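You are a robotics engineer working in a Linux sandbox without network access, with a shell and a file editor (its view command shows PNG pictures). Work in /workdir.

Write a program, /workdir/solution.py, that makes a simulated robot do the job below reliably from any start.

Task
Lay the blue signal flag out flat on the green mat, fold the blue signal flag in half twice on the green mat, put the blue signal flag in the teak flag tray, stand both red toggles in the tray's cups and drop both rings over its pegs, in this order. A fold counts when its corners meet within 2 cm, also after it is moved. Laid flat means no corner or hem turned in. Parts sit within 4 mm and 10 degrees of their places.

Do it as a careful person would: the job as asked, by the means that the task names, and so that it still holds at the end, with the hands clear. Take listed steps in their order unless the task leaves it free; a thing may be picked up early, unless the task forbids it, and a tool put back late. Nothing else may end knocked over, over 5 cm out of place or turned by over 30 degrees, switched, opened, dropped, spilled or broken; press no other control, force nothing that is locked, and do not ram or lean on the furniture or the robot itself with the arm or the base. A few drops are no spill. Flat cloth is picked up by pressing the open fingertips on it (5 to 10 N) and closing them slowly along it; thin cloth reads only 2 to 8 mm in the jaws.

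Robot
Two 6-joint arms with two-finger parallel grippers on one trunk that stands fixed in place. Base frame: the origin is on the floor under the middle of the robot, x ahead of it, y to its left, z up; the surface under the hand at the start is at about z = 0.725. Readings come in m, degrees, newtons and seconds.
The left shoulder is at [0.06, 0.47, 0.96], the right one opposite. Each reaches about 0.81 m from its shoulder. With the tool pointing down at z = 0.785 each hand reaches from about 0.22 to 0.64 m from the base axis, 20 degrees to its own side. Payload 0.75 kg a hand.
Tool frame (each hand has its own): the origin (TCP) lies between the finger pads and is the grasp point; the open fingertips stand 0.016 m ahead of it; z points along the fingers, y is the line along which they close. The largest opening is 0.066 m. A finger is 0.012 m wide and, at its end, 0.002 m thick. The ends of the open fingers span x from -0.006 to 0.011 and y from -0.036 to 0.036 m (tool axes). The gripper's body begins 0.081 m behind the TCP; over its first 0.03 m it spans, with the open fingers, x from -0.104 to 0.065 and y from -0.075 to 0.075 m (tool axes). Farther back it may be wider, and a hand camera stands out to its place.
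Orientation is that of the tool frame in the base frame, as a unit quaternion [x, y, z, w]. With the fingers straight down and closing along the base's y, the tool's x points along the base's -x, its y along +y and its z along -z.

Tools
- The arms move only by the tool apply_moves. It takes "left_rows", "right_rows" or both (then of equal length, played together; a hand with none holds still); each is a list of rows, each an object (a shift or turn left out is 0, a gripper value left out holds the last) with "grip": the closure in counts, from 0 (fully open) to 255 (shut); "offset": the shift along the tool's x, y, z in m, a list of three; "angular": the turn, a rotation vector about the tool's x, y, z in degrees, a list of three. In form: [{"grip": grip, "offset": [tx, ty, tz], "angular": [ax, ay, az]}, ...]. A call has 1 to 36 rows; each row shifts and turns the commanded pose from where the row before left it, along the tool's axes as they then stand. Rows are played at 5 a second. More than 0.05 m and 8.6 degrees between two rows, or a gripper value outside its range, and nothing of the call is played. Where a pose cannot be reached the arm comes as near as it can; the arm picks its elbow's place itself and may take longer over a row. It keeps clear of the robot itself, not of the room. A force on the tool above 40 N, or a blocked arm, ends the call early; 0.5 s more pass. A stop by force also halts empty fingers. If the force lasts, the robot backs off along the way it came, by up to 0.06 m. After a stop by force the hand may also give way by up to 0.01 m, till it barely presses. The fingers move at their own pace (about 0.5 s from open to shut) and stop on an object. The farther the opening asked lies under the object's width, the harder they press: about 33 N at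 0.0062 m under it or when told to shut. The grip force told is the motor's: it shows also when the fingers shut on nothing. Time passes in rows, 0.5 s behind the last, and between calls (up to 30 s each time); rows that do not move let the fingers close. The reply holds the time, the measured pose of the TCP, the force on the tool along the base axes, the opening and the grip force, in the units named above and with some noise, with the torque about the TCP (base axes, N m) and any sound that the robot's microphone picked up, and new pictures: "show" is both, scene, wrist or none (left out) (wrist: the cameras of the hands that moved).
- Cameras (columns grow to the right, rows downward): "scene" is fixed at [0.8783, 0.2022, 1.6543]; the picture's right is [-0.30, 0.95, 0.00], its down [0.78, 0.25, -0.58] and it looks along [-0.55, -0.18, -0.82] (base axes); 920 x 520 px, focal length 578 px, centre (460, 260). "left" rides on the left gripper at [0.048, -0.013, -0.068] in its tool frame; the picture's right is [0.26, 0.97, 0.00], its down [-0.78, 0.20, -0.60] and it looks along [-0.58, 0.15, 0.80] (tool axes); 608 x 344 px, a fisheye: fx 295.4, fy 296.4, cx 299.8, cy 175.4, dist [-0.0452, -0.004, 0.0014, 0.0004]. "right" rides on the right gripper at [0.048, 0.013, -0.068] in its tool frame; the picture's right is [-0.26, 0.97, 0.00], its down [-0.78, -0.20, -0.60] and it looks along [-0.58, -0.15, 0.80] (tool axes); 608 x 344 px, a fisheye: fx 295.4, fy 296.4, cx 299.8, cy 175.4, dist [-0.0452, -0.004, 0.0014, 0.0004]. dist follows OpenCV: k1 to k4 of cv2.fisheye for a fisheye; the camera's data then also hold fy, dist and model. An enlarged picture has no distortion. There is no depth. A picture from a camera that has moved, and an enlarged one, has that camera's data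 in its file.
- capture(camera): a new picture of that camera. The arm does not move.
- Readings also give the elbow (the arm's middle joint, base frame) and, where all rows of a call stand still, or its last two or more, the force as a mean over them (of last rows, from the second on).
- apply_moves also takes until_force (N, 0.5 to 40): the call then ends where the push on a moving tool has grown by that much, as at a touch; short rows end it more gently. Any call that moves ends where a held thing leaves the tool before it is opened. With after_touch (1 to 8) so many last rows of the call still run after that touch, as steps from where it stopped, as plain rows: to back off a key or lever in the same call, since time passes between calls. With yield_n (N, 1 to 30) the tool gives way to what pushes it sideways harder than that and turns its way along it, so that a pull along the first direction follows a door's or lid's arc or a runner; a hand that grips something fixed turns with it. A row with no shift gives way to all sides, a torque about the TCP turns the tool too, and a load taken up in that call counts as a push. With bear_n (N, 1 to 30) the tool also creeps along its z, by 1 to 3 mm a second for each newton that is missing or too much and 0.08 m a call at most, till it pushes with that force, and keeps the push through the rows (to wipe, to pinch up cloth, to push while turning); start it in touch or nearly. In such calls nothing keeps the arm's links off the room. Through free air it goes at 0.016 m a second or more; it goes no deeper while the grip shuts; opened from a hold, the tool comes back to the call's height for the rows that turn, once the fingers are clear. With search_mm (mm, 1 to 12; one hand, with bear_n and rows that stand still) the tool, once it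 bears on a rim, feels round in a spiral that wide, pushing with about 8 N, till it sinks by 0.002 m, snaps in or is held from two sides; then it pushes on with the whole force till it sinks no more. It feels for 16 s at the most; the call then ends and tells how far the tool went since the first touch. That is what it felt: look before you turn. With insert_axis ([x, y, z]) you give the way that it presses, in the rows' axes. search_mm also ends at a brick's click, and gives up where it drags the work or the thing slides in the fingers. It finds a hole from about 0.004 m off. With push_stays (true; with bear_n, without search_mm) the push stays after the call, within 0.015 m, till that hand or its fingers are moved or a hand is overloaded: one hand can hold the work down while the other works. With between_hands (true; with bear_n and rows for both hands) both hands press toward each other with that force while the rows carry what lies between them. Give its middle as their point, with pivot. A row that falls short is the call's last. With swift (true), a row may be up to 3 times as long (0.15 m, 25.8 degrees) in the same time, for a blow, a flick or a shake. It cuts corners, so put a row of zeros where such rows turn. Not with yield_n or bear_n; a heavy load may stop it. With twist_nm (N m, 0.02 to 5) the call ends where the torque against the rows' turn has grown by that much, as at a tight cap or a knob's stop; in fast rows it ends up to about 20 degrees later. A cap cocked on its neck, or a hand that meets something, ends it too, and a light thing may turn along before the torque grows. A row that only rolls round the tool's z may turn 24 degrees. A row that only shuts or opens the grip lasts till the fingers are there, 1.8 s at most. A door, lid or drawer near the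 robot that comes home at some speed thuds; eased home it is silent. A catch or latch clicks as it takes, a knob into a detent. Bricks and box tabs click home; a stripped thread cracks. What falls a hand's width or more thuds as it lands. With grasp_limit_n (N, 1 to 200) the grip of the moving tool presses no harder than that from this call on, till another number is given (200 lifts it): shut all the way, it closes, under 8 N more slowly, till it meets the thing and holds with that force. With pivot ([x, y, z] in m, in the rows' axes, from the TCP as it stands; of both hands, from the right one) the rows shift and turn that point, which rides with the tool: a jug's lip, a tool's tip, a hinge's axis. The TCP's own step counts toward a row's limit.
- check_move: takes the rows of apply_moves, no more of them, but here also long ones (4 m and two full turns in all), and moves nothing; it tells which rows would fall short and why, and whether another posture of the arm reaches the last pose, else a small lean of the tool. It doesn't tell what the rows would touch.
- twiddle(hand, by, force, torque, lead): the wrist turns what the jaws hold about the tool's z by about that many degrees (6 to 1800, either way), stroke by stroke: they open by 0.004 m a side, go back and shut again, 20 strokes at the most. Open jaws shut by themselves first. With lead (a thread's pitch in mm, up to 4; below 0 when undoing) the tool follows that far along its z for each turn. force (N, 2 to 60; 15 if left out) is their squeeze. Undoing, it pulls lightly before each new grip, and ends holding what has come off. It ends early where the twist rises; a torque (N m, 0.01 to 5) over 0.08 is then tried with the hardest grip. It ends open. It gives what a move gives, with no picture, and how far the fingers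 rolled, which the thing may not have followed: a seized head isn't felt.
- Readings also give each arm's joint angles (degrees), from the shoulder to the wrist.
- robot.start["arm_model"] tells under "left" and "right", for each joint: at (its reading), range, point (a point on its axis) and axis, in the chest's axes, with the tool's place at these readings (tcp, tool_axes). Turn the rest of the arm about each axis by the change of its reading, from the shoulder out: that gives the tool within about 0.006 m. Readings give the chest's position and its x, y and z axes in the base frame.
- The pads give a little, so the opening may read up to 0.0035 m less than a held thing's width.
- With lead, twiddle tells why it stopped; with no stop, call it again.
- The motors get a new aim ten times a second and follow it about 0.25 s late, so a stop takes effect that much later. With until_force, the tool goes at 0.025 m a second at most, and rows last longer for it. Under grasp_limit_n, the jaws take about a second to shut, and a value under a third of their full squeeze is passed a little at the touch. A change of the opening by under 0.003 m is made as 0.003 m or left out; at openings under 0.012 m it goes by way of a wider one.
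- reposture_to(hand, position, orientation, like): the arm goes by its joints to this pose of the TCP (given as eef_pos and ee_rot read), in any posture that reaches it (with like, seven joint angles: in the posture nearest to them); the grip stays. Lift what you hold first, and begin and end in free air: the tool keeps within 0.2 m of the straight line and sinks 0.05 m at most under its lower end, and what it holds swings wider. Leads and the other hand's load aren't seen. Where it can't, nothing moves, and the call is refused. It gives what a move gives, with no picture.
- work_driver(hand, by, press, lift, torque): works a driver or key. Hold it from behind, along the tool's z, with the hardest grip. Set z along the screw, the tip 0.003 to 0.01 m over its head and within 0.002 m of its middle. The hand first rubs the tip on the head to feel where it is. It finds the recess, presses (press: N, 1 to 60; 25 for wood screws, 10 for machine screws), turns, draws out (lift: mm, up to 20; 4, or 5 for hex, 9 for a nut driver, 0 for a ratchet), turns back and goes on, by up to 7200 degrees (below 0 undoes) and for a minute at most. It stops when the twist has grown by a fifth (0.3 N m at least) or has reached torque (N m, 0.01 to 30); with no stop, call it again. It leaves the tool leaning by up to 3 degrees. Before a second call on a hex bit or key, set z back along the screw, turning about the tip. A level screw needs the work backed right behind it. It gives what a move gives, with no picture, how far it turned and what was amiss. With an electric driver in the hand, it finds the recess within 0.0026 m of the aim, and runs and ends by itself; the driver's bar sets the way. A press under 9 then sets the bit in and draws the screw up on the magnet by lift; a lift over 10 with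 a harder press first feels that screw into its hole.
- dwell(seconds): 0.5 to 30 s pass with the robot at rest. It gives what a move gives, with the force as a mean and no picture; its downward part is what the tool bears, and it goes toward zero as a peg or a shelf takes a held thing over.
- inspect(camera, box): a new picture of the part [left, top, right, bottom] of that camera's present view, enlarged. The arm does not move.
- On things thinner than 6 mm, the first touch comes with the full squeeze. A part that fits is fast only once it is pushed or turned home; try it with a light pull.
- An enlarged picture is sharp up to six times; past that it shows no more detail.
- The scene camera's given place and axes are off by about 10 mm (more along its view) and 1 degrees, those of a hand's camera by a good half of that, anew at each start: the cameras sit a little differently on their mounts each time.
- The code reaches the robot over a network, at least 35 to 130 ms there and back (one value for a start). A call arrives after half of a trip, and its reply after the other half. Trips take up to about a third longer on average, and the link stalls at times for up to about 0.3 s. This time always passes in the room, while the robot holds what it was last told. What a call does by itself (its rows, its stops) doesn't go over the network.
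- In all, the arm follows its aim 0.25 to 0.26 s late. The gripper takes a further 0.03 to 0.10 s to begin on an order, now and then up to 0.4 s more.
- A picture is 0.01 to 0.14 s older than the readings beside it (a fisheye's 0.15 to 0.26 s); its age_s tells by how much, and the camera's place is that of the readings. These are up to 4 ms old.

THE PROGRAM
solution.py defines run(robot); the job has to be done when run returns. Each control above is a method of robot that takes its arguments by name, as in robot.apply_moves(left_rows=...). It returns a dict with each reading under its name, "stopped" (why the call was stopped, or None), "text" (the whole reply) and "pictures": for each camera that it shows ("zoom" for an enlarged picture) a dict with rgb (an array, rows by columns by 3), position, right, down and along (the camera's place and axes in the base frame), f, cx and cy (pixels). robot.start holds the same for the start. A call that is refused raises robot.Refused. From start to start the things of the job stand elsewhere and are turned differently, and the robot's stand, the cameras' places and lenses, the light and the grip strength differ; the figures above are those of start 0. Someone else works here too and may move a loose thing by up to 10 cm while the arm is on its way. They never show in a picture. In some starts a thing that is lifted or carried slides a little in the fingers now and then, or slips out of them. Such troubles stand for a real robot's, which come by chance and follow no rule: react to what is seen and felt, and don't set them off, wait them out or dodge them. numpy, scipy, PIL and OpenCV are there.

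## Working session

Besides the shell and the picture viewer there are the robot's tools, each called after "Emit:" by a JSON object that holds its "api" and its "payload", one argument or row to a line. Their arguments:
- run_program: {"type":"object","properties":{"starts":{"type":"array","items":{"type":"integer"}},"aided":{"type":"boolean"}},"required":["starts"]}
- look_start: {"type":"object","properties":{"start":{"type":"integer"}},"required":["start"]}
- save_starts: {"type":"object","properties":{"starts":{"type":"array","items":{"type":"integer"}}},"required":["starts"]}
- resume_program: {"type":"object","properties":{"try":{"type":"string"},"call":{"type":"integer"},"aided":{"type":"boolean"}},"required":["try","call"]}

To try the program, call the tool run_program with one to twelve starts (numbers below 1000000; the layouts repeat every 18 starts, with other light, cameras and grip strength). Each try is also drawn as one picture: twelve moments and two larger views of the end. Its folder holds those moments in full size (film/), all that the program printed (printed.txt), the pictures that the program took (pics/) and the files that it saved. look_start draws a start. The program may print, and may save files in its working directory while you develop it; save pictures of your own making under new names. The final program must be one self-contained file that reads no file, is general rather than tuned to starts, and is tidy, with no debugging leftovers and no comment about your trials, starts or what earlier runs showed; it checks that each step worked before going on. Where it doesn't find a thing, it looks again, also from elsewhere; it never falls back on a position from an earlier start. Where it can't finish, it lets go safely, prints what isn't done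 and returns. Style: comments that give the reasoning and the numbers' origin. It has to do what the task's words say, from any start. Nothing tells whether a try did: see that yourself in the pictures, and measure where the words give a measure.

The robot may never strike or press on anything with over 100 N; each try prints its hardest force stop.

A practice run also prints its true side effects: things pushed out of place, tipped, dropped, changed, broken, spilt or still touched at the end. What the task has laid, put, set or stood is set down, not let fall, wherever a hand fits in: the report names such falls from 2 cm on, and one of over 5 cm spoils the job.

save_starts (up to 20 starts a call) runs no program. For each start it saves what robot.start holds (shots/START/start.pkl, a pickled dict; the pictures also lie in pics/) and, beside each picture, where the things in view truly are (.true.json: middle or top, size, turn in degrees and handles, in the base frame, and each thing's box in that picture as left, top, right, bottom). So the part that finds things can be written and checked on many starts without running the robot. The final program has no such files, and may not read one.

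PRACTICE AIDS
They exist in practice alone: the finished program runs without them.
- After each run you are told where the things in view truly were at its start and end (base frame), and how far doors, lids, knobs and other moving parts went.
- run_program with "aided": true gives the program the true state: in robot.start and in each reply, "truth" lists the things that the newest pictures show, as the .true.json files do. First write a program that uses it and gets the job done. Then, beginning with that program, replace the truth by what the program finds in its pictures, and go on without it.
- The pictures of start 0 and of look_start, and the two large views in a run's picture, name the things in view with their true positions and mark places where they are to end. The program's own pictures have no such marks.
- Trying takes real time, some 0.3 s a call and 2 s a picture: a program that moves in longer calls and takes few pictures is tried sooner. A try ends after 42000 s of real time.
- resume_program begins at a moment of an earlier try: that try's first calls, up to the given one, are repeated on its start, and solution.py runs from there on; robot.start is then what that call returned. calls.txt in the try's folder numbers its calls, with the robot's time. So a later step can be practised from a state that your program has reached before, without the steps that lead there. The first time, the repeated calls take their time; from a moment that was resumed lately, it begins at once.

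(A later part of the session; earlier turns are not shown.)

View /workdir/dev/m.png

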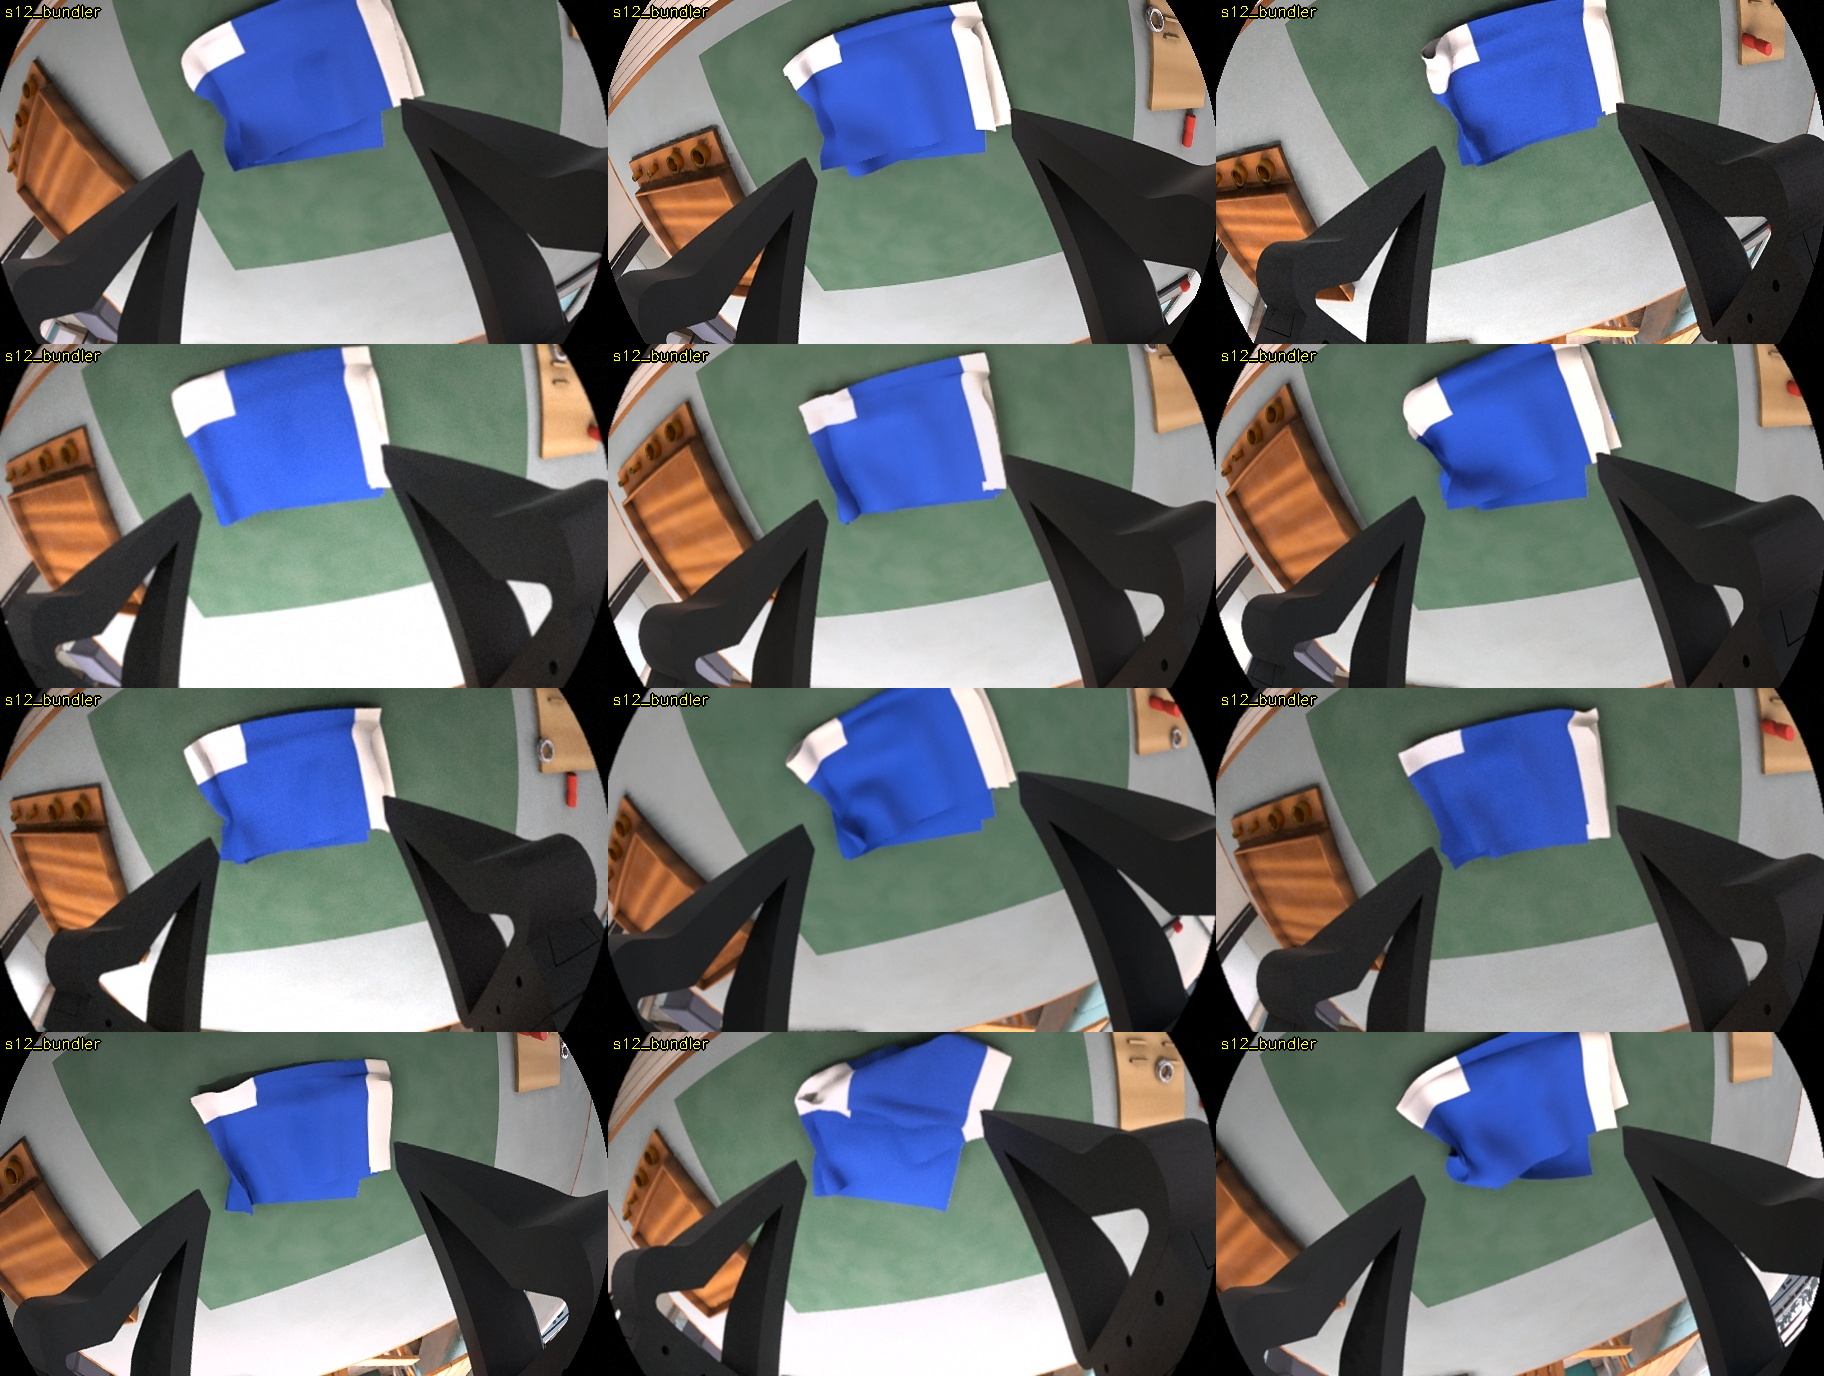

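```bash
cd /workdir; for r in 031 032; do for s in 216 217 218 219 220 221; do echo "== $r $s"; cut -c1-190 runs/${r}_start$s/log.txt | grep -vE "stroke|V (outer|exact|tray)|station|flat=" | tail -14; done; done | head -190
```

```text
== 031 216
   tilt 22
   T arc 1:[-26, -9, 11] 2:[-23, -3, 3]
   T arc 1:[-27, -10, 6] 2:[-23, -6, 3]
   T low 1:[-28, -10, 5] 2:[-23, -6, 3]
   UNREACHED right 11 [308, -9, 735] [65. 70. 32. -9. 97. 66.]
   T low 1:[-28, -10, 6] 2:[-23, -5, 3]
   UNREACHED right 50 [302, 2, 735] [ 66.  70.  24.  -9. 102.  66.]
   UNREACHED right 50 [302, 2, 735] [ 66.  70.  24.  -9. 102.  66.]
   gap 32
S 2laid    t132 r[309,18,64]w1.4 C [[330,47,2],[340,6,60],[333,11,63],[330,41,13]] d03 13 d12 9 MAX 72 open 0.24 top 0.796 
   UNREACHED right 37 [302, -1, 735] [ 66.  70.  26.  -9. 100.  66.]
S 2open    t134 r[309,11,41]w8.4 C [[330,47,2],[354,22,12],[346,34,11],[328,43,9]] d03 8 d12 14 MAX 36 open 0.26 top 0.75 
S FOLD2    t138 r[305,-28,81]w8.4 C [[330,47,2],[354,22,13],[345,34,12],[328,43,9]] d03 8 d12 15 MAX 36 open 0.26 top 0.75 
S PAT      t153 C [[330,47,2],[355,20,12],[346,32,12],[328,43,8]] d03 7 d12 15 MAX 38 open 0.26 top 0.748 
== 031 217
   T shut w2.2 1:[2, 1, 7] 2:[-21, -6, -36]
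   T up w2.2 1:[3, 1, 7] 2:[-21, -4, -36]
GRIP ok 0
S 2drag    t94 r[317,-270,178]w2.2 C [[384,-34,2],[313,-269,171],[337,-275,213],[382,-43,12]] d03 14 d12 49 MAX 324 open 0.3 top 0.938 
   tilt 20
   T arc 1:[2, 1, 6] 2:[-22, -1, -36]
   T arc 1:[2, 0, 6] 2:[-22, -5, -36]
   T low 1:[1, 0, 6] 2:[-21, -5, -36]
   T low 1:[1, 0, 6] 2:[-20, -7, -36]
   gap 67
S 2laid    t109 r[354,-34,10]w2.0 C [[364,-13,0],[352,-36,4],[374,-29,46],[358,-14,4]] d03 7 d12 48 MAX 50 open 0.23 top 0.771 
S 2open    t110 r[351,-41,3]w8.1 C [[362,-16,0],[353,-42,6],[370,-33,46],[356,-17,2]] d03 6 d12 44 MAX 50 open 0.23 top 0.771 
S FOLD2    t114 r[353,-70,79]w8.1 C [[364,6,1],[355,-17,9],[364,32,16],[358,5,6]] d03 8 d12 50 MAX 50 open 0.24 top 0.751 
S PAT      t129 C [[364,6,1],[355,-16,9],[364,32,16],[358,5,5]] d03 7 d12 49 MAX 49 open 0.24 top 0.75 
== 031 218
GRIP FAILED 0
P back    t116 L short/in/z [5, 9] [3, 16] R [0, 0] [0, 0] at [382, 192] [318, -175] 0.47 0.742
   A down     t124 r [ 331.8 -146.7    1. ] w38.7 F [ 0.   1.1 12.5]  [14, 28, 1]
   A pushed   t126 r [ 287.5 -150.     1. ] w38.5 F [4.1 3.8 6.6]  [-7, -5, 0]
P pushed  t126 L short/in/z [7, 10] [2, 17] R [2, -2] [1, 0] at [392, 167] [271, -181] 0.46 0.743
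P arch    t132 L short/in/z [7, 9] [3, 17] R [2, -3] [1, 0] at [392, 166] [267, -182] 0.47 0.743
   V arch [18, 2, 1, 24]
   q [ 43.  24. 141. 110.  29. -63.]
   A 2in      t140 r [ 264.5 -137.6   34.1] w63.5 F [-0.9 -1.3  1.3]  [17, 9, 16]
   T shut w0.0 1:[-9, -25, -2] 2:[-7, -28, -3]
   T up w0.0 1:[-8, -52, 46] 2:[-6, -55, 46]
GRIP FAILED 1
P back    t149 L short/in/z [6, 8] [3, 16] R [2, -3] [1, 0] at [392, 166] [267, -182] 0.47 0.742
TROUBLE no end
== 031 219
   T shut w1.5 1:[-6, -14, 5] 2:[-19, -4, -1]
   T up w1.5 1:[-3, -17, 9] 2:[-19, -4, -1]
GRIP ok 0
S 2drag    t91 r[323,-271,176]w1.5 C [[383,-35,3],[330,-286,174],[341,-273,179],[385,-43,12]] d03 12 d12 18 MAX 308 open 0.33 top 0.919 
   tilt 22
   T arc 1:[-73, -9, 134] 2:[-19, -3, -3]
   T arc 1:[-102, -57, 74] 2:[-19, -3, -1]
   T low 1:[-107, -77, 52] 2:[-18, -4, -1]
   T low 1:[-105, -90, 33] 2:[-18, -7, 0]
   gap 69
S 2laid    t105 r[334,-41,8]w1.5 C [[385,-19,2],[438,-135,12],[351,-47,11],[384,-22,9]] d03 8 d12 124 MAX 128 open 0.28 top 0.768 
S 2open    t106 r[334,-47,5]w7.4 C [[385,-20,3],[439,-139,12],[351,-54,13],[384,-26,14]] d03 13 d12 122 MAX 131 open 0.28 top 0.766 
S FOLD2    t109 r[336,-75,78]w7.4 C [[386,-3,2],[440,-119,11],[347,-27,17],[386,-8,12]] d03 11 d12 131 MAX 131 open 0.28 top 0.766 
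S PAT      t124 C [[386,-4,3],[440,-120,11],[348,-28,17],[386,-9,11]] d03 9 d12 130 MAX 130 open 0.28 top 0.766 
== 031 220
   T shut w2.0 1:[-6, 1, -3] 2:[-19, -3, -38]
   T up w2.0 1:[-6, 0, -4] 2:[-19, -4, -39]
GRIP ok 0
S 2drag    t98 r[294,-272,177]w2.0 C [[356,-48,2],[302,-273,181],[314,-277,214],[356,-55,15]] d03 15 d12 35 MAX 315 open 0.27 top 0.939 
   tilt 28
   T arc 1:[-7, -1, -4] 2:[-20, -5, -37]
   T arc 1:[-6, -1, -5] 2:[-19, -6, -37]
   T low 1:[-7, -1, -6] 2:[-19, -5, -39]
   T low 1:[-6, -1, -5] 2:[-19, -4, -39]
   gap 57
S 2laid    t112 r[329,-50,13]w2.0 C [[340,-32,2],[336,-48,18],[348,-34,48],[338,-37,14]] d03 13 d12 35 MAX 47 open 0.22 top 0.773 
S 2open    t114 r[326,-56,4]w7.7 C [[340,-33,1],[333,-53,19],[344,-40,46],[338,-34,6]] d03 5 d12 32 MAX 46 open 0.22 top 0.771 
S FOLD2    t117 r[328,-87,76]w7.7 C [[340,-14,1],[332,-22,15],[343,14,7],[337,-15,2]] d03 3 d12 38 MAX 38 open 0.23 top 0.754 
S PAT      t133 C [[339,-14,1],[332,-21,14],[343,13,7],[337,-15,2]] d03 2 d12 36 MAX 36 open 0.24 top 0.754 
== 031 221
GRIP ok 0
S 2drag    t99 r[289,-272,177]w2.1 C [[358,-34,2],[307,-281,171],[307,-278,182],[362,-41,15]] d03 15 d12 11 MAX 307 open 0.29 top 0.921 
   tilt 26
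   T arc 1:[-19, -8, 6] 2:[-18, -7, -5]
   T arc 1:[-20, -8, 6] 2:[-20, -6, -4]
   T low 1:[-18, -9, 6] 2:[-19, -7, -5]
   T low 1:[-16, -11, 6] 2:[-16, -11, -5]
   UNREACHED right 13 [328, -33, 735] [ 63.  70.  32. -12. 100.  64.]
   UNREACHED right 13 [328, -33, 735] [ 63.  70.  32. -12. 100.  64.]
   gap 46
S 2laid    t114 r[331,-27,21]w2.1 C [[349,-6,2],[347,-39,20],[347,-35,30],[349,-9,15]] d03 13 d12 11 MAX 40 open 0.21 top 0.766 
S 2open    t115 r[326,-39,6]w7.8 C [[346,-9,0],[348,-48,3],[343,-50,15],[346,-9,6]] d03 6 d12 13 MAX 44 open 0.21 top 0.768 
S FOLD2    t119 r[326,-68,74]w7.8 C [[345,10,1],[351,-21,17],[350,-10,28],[345,10,7]] d03 6 d12 16 MAX 35 open 0.22 top 0.754 
S PAT      t134 C [[345,10,1],[351,-21,17],[350,-11,28],[345,10,6]] d03 5 d12 15 MAX 35 open 0.22 top 0.754 
== 032 216
   T alone 1:[-38, -9, 31] 2:[-48, 12, -4]
P alone   t102 L short/in/z [5, 5] [3, 12] R [-21, -33] [6, 22] at [405, 173] [385, -160] 0.38 0.805
S 2drag    t110 r[362,-256,176]w2.1 C [[413,-17,3],[400,-281,162],[399,-251,204],[407,-23,15]] d03 15 d12 52 MAX 309 open 0.3 top 0.929 
   T drag 1:[-27, -26, 30] 2:[-46, 8, -5]
   tilt 20
   R arc t117 w2.1 [375, -135, 143] 1:[42, -29, 5] 2:[40, 16, 22] 
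   R arc t119 w2.1 [367, -57, 59] 1:[41, -29, 10] 2:[40, 21, 17] 
S 2at72    t119 r[367,-57,59]w2.1 C [[415,-19,3],[408,-86,69],[407,-36,76],[409,-24,12]] d03 12 d12 50 MAX 94 open 0.23 top 0.803 
   R low t121 w2.1 [370, -35, 23] 1:[48, -17, 8] 2:[40, 21, 17] 
   R low t122 w2.1 [374, -28, 11] 1:[46, -22, 9] 2:[40, 20, 20] 
   gap 112 75
S 2laid    t124 r[380,-27,12]w2.1 C [[434,-16,2],[426,-48,22],[420,-7,31],[426,-15,6]] d03 9 d12 42 MAX 42 open 0.23 top 0.761 
S 2open    t125 r[380,-22,11]w14.0 C [[434,-16,2],[426,-40,30],[418,5,19],[426,-14,6]] d03 9 d12 47 MAX 47 open 0.23 top 0.761 
S FOLD2    t129 r[379,-72,77]w14.0 C [[432,10,2],[423,-12,31],[416,32,16],[424,11,4]] d03 8 d12 47 MAX 47 open 0.23 top 0.76 
== 032 217
   T alone 1:[-63, 38, -4] 2:[-49, -1, 1]
P alone   t92 L short/in/z [-6, 8] [3, 15] R [42, 3] [0, 7] at [409, 171] [460, -200] 0.38 0.796
S 2drag    t99 r[371,-257,176]w1.7 C [[423,-3,2],[364,-338,39],[415,-260,195],[429,-20,16]] d03 23 d12 182 MAX 342 open 0.33 top 0.92 
   T drag 1:[71, -91, 109] 2:[-48, -1, 6]
   tilt 20
   R arc t106 w1.7 [409, -126, 146] 1:[91, -51, -103] 2:[45, 12, 13] 
   R arc t108 w1.7 [365, -48, 59] 1:[106, -9, -55] 2:[35, 33, 3] 
S 2at72    t108 r[365,-48,59]w1.7 C [[424,-5,2],[471,-57,4],[400,-15,62],[429,-22,19]] d03 25 d12 101 MAX 101 open 0.25 top 0.799 
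   R low t110 w1.7 [367, -26, 24] 1:[112, -33, -20] 2:[11, 33, -11] 
   R low t112 w1.7 [372, -24, 13] 1:[110, -37, -9] 2:[12, 34, -10] 
   gap 131 72
S 2laid    t114 r[375,-27,9]w1.7 C [[437,-9,1],[484,-65,4],[385,7,2],[440,-20,12]] d03 16 d12 122 MAX 122 open 0.25 top 0.758 
S 2open    t115 r[375,-19,11]w14.3 C [[437,-9,2],[484,-65,4],[389,8,1],[440,-20,11]] d03 15 d12 120 MAX 120 open 0.26 top 0.757 
S FOLD2    t119 r[375,-70,75]w14.3 C [[437,15,2],[484,-42,4],[390,32,4],[441,3,11]] d03 16 d12 120 MAX 120 open 0.26 top 0.757 
== 032 218
   T alone 1:[-13, -21, 24] 2:[-40, -12, -8]
P alone   t101 L short/in/z [1, 5] [3, 12] R [-25, -34] [18, 19] at [393, 191] [388, -123] 0.39 0.8
S 2drag    t108 r[363,-221,175]w1.8 C [[396,30,3],[382,-254,38],[386,-240,201],[397,19,15]] d03 16 d12 164 MAX 335 open 0.36 top 0.926 
   T drag 1:[51, -43, 125] 2:[-33, -16, -12]
   tilt 14
   R arc t115 w1.8 [375, -88, 146] 1:[23, -56, -101] 2:[22, -16, 30] 
   R arc t118 w1.8 [375, -11, 58] 1:[22, -104, -44] 2:[27, -5, 31] 
S 2at72    t118 r[375,-11,58]w1.8 C [[396,29,3],[396,-115,14],[401,-16,89],[397,19,13]] d03 14 d12 124 MAX 144 open 0.26 top 0.814 
   R low t119 w1.8 [373, 11, 26] 1:[25, -116, -14] 2:[24, -10, 32] 
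   R low t121 w1.8 [377, 15, 12] 1:[20, -116, -1] 2:[24, -9, 31] 
   gap 118 81
S 2laid    t122 r[382,17,13]w1.8 C [[410,36,3],[396,-101,11],[406,7,44],[410,27,11]] d03 12 d12 113 MAX 138 open 0.25 top 0.773 
S 2open    t123 r[382,22,12]w13.8 C [[410,36,3],[395,-102,11],[405,30,43],[409,29,10]] d03 10 d12 136 MAX 139 open 0.25 top 0.772 
S FOLD2    t127 r[382,-28,77]w13.8 C [[410,58,3],[400,-81,11],[403,54,42],[410,49,12]] d03 13 d12 139 MAX 140 open 0.26 top 0.772 
== 032 219
   T alone 1:[-37, 14, 7] 2:[-36, 10, -14]
P alone   t86 L short/in/z [5, 5] [3, 11] R [4, -15] [12, 27] at [397, 156] [401, -181] 0.38 0.814
S 2drag    t94 r[362,-259,175]w1.5 C [[403,-30,3],[402,-250,191],[386,-251,208],[398,-36,13]] d03 13 d12 23 MAX 302 open 0.3 top 0.933 
   T drag 1:[-42, 10, 7] 2:[-36, 10, -16]
   tilt 20
   R arc t100 w1.5 [371, -148, 144] 1:[39, 12, 12] 2:[24, 13, 29] 
   R arc t102 w1.5 [366, -70, 60] 1:[40, 14, 9] 2:[25, 17, 26] 
S 2at72    t102 r[366,-70,60]w1.5 C [[403,-32,3],[405,-55,69],[390,-52,86],[398,-38,12]] d03 12 d12 23 MAX 86 open 0.23 top 0.811 
   R low t104 w1.5 [369, -49, 24] 1:[39, 14, 10] 2:[22, 21, 24] 
   R low t105 w1.5 [376, -46, 13] 1:[34, 16, 13] 2:[20, 24, 24] 
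   gap 104 74
S 2laid    t107 r[383,-44,12]w1.5 C [[421,-27,1],[417,-28,25],[402,-20,36],[414,-27,3]] d03 7 d12 20 MAX 40 open 0.23 top 0.762 
S 2open    t108 r[383,-39,10]w13.6 C [[421,-27,2],[415,-18,15],[400,-4,22],[414,-28,2]] d03 7 d12 22 MAX 37 open 0.23 top 0.761 
S FOLD2    t111 r[381,-90,75]w13.6 C [[418,-1,2],[410,9,12],[392,25,6],[412,-2,2]] d03 6 d12 25 MAX 37 open 0.23 top 0.76 
== 032 220
   T alone 1:[-64, 25, -10] 2:[-37, 12, -8]
P alone   t100 L short/in/z [8, 5] [3, 11] R [18, 15] [1, 19] at [398, 165] [444, -210] 0.44 0.792
S 2drag    t108 r[351,-257,178]w1.8 C [[405,6,2],[368,-290,17],[382,-268,204],[404,-9,12]] d03 18 d12 189 MAX 341 open 0.37 top 0.929 
   T drag 1:[65, -46, 145] 2:[-40, -8, -8]
   tilt 20
   R arc t115 w1.8 [382, -116, 145] 1:[55, -12, -144] 2:[31, 11, 21] 
   R arc t118 w1.8 [359, -37, 57] 1:[97, -67, -55] 2:[30, 19, 18] 
S 2at72    t118 r[359,-37,57]w1.8 C [[405,6,2],[456,-104,2],[389,-18,75],[404,-10,11]] d03 18 d12 131 MAX 131 open 0.29 top 0.801 
   R low t120 w1.8 [343, -16, 23] 1:[118, -83, -20] 2:[28, 19, 22] 
   R low t121 w1.8 [345, -9, 13] 1:[116, -87, -10] 2:[29, 16, 23] 
   gap 121 43
S 2laid    t122 r[345,-9,12]w1.8 C [[406,10,2],[461,-96,3],[374,8,35],[403,-1,9]] d03 13 d12 139 MAX 139 open 0.28 top 0.772 
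S 2open    t123 r[344,-5,10]w13.8 C [[406,10,2],[461,-96,3],[369,23,25],[404,-2,9]] d03 14 d12 152 MAX 152 open 0.29 top 0.771 
S FOLD2    t127 r[343,-53,79]w13.8 C [[406,27,2],[459,-78,3],[368,47,12],[403,17,8]] d03 12 d12 155 MAX 155 open 0.29 top 0.771 
== 032 221
P FOLD1   t58 L short/in/z [-230, 85] [0, 12] R [-83, -45] [4, 0] at [318, 148] [287, -221] 0.67 0.753
   lean 28 32
   gap 189 -49
   A down     t76 l [337.3   1.2 263.4] w64.3 F [0. 0. 0.]  [130, 185, 263]
   A scooped  t79 l [375.9   9.5 256.5] w0.0 F [ 5.2 -5.9  0.6]  [9, 8, -7]
P scooped t79 L short/in/z [-230, 85] [0, 12] R [-83, -45] [4, 0] at [318, 148] [287, -221] 0.67 0.753
   lean t 0
   R hang t86 w0.0 [308, -164, 89] 1:[-21, -57, -85] 2:[62, -102, -89] 
   gap 86 low 36
   T in 1:[-23, -31, 31] 2:[-77, 25, -23]
   T shut w0.0 1:[-24, -33, 30] 2:[-77, 23, -23]
   T alone 1:[-23, -34, 30] 2:[-77, 23, -23]
P alone   t102 L short/in/z [-230, 85] [0, 12] R [-83, -45] [4, 0] at [318, 148] [287, -221] 0.67 0.753
TROUBLE no grip
```

```bash
cd /workdir; cat dev/y5.py
```

```text
def rel(rig, tag, arm, ids):
    C = true_corners(rig)
    log('   R', tag, f"t{rig.reply['t']:.0f} w{arm.width*1000:.1f}", mm(tips_of(arm.pose) - UP * TABLE), *[f"{i}:{mm(C[i] - tips_of(arm.pose))}" for i in ids], rig.reply['stopped'] or '')

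def within_reach(arm, pose, values):
    for v in values:
        if arm.stretch(pose(v)) < REACH - 0.004: break
    return v

def scoop(rig, arm, T, way, force, opening=0.064):
    """pin finger (on the side `way`) stays; T is the pose with open jaws"""
    stroke(rig, {arm: T}, force, {arm: [[opening]]}, 0.002, 0.03)
    dbg('arm', rig, 'down', arm, mm(tips_of(arm.pose) - tips_of(T)))
    start = tips_of(arm.pose)
    E = tips_at(start + way * (opening - 0.004) / 2, T[:3, :3])
    rig.move({arm: E}, 0.016, push={arm: force * (TUNE['ff'] * way - UP)}, jaws={arm: 0}, rest=2, show='wrist')
    dbg('arm', rig, 'scooped', arm, mm(tips_of(arm.pose) - tips_of(E)))

def grip2(rig):
    left, right = rig.arms
    rig.look(rig.scene); C = true_corners(rig)
    c = Corner((C[1] + C[2]) / 2, -AHEAD, LEFT); inset = TUNE['inset']
    def lpose(s, h, lean, d=0.0, t=0): return tips_at(c.spot(s, inset + d, h), tilted(attitude(-90, lean), -AHEAD, t))
    lean = within_reach(left, lambda l: lpose(0.02, 0.11, l, 0.015), range(20, 42, 2))
    low = within_reach(left, lambda l: lpose(0.09, 0, l), range(20, 50, 2)); lean = max(lean, low); log('   lean', low, lean)
    T = dipped(lpose(0.145 - 0.024, 0, lean), -AHEAD, 0.0007, 0.064)
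    rig.travel({right: lookout(right, c.spot(0.06, 0.03, 0.03), 0.3, 90, 35)}, 0.06, jaws={right: JAW})
    rig.travel({left: shifted(T, UP * 0.06)}, 0.05, jaws={left: 0.064})
    log('   gap', mm(hand_gap(left.pose, right.pose)), mm(platform_gap(T)))
    scoop(rig, left, T, AHEAD, TUNE['force']); pairs(rig, 'scooped'); dbg('wrist', rig, 'scooped', right)
    rig.run({left: [left.joints]}, push={left: -UP})
    top = TUNE['top']
    t = within_reach(left, lambda t: lpose(TUNE['slant'], top, lean, 0.015, t), range(0, 40, 2)); log('   lean t', t)
    rig.move({left: [lpose(0.085, 0.035, lean, 0, t / 3), lpose(0.06, 0.07, lean, 0.007, t * 2 / 3), lpose(TUNE['slant'], top, lean, 0.015, t)]}, 0.08, rest=3, show='wrist')
    rel(rig, 'hang', left, (1, 2)); dbg('wrist', rig, 'hang', right)
    C = true_corners(rig); foot = (C[1] + C[2]) / 2
    up = unit(tips_of(left.pose) - LEFT * (inset - 0.005) - foot)
    R = attitude(-90 + TUNE['psi'], -TUNE['lam'])
    G = tips_at(foot + up * TUNE['along'] + LEFT * 0.018, R)
    B = shifted(G, -LEFT * 0.045 + UP * 0.012)
    log('   gap', mm(hand_gap(left.pose, G)), 'low', mm(apply(G, BODY_POINTS)[:, 2].min() - TABLE))
    rig.travel({right: shifted(B, -LEFT * 0.05 + UP * 0.03)}, 0.06)
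    rig.move({right: B}, 0.1, rest=2); dbg('wrist', rig, 'before', right)
    rig.move({right: G}, 0.05, rest=1, show='wrist'); intool(rig, 'in', right, (1, 2)); dbg('wrist', rig, 'in', right)
    rig.hold([right], 5, jaws={right: 0}); rig.hold([right], 1, show='wrist'); intool(rig, f'shut w{right.width*1000:.1f}', right, (1, 2)); dbg('wrist', rig, 'shut', right)
    g = tips_of(right.pose); r = np.linalg.norm((tips_of(left.pose) - g) * [1, 0, 1])
    L = tips_at([g[0] - r * 0.8, tips_of(left.pose)[1], g[2] + r * 0.5], left.pose[:3, :3])
    rig.move({left: L}, 0.06); rig.hold([left], 2, jaws={left: 0.04})
    rig.move({left: shifted(L, -L[:3, 2] * 0.06 + LEFT * 0.05 + UP * 0.02)}, 0.12, show='wrist'); intool(rig, 'alone', right, (1, 2)); pairs(rig, 'alone')
    if right.width < 0.0005: raise Trouble('no grip')

def fold2(rig, mat, place):
    left, right = rig.arms
    half, radius = FLAG[1] / 2 - 0.012, 0.160
    meet = max(mat.place[1] - 0.02, 0.0)
    start = tips_of(right.pose); lean = TUNE['lean2']
    def hand(x, y, height, tilt):
        return tips_at([x, y, TABLE + height], tilted(attitude(0, lean), LEFT, tilt))
    def find():
        C = true_corners(rig); return Corner((C[0] + C[3]) / 2, -AHEAD, -LEFT), np.clip(((C[1] + C[2]) / 2 - tips_of(right.pose))[0], 0.015, 0.06)
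    end, off = find(); x = end.point[0] - TUNE['along']
    rig.travel({left: resting_place(left)}, 0.1, jaws={left: JAW})
    drawn = meet - 0.255
    first = between(right.pose, hand(x, start[1], 0.14, -25), 0.6)
    rig.move({right: [first, hand(x, (start[1] + drawn) / 2, radius + 0.015, -10), hand(x + 0.005, drawn, radius + 0.015, -5)]}, 0.1, show='wrist')
    dbg('state', rig, '2drag', [right]); intool(rig, 'drag', right, (1, 2)); end, off = find(); dbg('wrist', rig, 'drag', right)
    tilt = within_reach(right, lambda t: hand(end.point[0] - off + 0.005, end.point[1], 0.012, t), range(20, -30, -2))
    log('   tilt', tilt)
    def arc(degrees):
        angle = np.radians(degrees); reach = radius * (1 - 0.1 * np.sin(2 * angle))
        return hand(end.point[0] - off, end.point[1] - half + reach * np.sin(angle), reach * np.cos(angle) + 0.012, tilt * min(1, degrees / 50))
    rig.travel({left: lookout(left, end.spot(0.01, 0.02), 0.31, -90, 48)}, jaws={left: JAW})
    for stations in ((0, 25), (50, 72)):
        reply = rig.move({right: [arc(d) for d in stations]}, 0.1, rest=1, show="wrist")
        rel(rig, 'arc', right, (1, 2)); end, off = find()
    def see(tag):
        v = View(rig.robot.capture(camera='left')['pictures']['left'], left, left.joints) if 'lv' not in DEV else DEV['lv']; DEV['lv'] = v
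        box = [end.spot(s, d, h) for s in (-.03, .12) for d in (-.03, .07) for h in (0, 0.04)]
        dbg('keep', rig, tag, rig.close_up(left, v, box)); dbg('state', rig, tag, [right])
    see('2at72'); dbg('wrist', rig, 'at72', right)
    for h in (0.025, TUNE['h2']):
        goal = {right: hand(end.point[0] - off, end.point[1] - TUNE['short'], h, tilt)}
        reply = rig.move(goal, 0.05, rest=1, show='wrist'); rel(rig, 'low', right, (1, 2)); end, off = find()
    goal = {right: hand(end.point[0] - off, end.point[1] - TUNE['short'], h, tilt)}
    rig.settle(goal, 0.0015, 2); log('   gap', mm(hand_gap(left.pose, right.pose)), mm(platform_gap(right.pose))); rig.hold([right], 1, show='wrist'); see('2laid')
    T = shifted(goal[right], LEFT * 0.006)
    rig.move({right: T}, 0.04, jaws={right: 0.014}, rest=1, show='wrist'); see('2open')
    T = tips_at(tips_of(T) + LEFT * 0.03, tilted(attitude(0, lean), LEFT, tilt - 14))
    rig.move({right: [T, shifted(T, UP * 0.05 - LEFT * 0.01), shifted(T, UP * 0.07 - LEFT * 0.08)]}, 0.06, show='wrist'); see('FOLD2')
    rig.travel({left: resting_place(left)})
    v = rig.peer({right: lookout(right, end.spot(0.05, 0.07), 0.24, 90, 0)}, 0.06, jaws={right: JAW})[right]
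    dbg('keep', rig, 'PAT', rig.close_up(right, v, [end.spot(s, d) for s in (-.03, .17) for d in (-.03, .2)]))

@guarded
def run(robot):
    rig,mat=begin(robot); k=ORDER.index(START)
    TUNE.update(open1=0.044,f1=9.0,bias=0.004,run=0.1,inset=[0.04,0.06][k%2],top=[0.09,0.108][k//2%2],slant=[0.03,0.015][k//2%2],psi=[0,15,25][k%3],lam=48,along=[0.045,0.035][k//2%2],
                force=[6.0,9.0][k//6],ff=[0.0,0.2][k//4%2],lean2=[30,20][k//6],h2=0.012,short=0.014)
    log('mode',*[f'{a}={b}' for a,b in TUNE.items()][4:])
    place=choose_place(rig,mat); log('place',place,mat.place)
    if rig.reply['t']<1:
        keeper=TrayKeeper(rig)
        rig.travel({arm: resting_place(arm) for arm in rig.arms})
        place=choose_place(rig,mat)
        keeper.find(); keeper.make_room(0.32,place[1]-FLAG[1]/2-0.012)
        corners=lay_flat(rig,mat,place)
        ends=fold1(rig,corners,place,max(0.29,mat.place[0]-MAT[0]/2+0.045))
    pairs(rig,'FOLD1')
    grip2(rig)
    fold2(rig,mat,place)
ORDER=[216,217,218,219,220,221,222,223,224,228,230,232]
```

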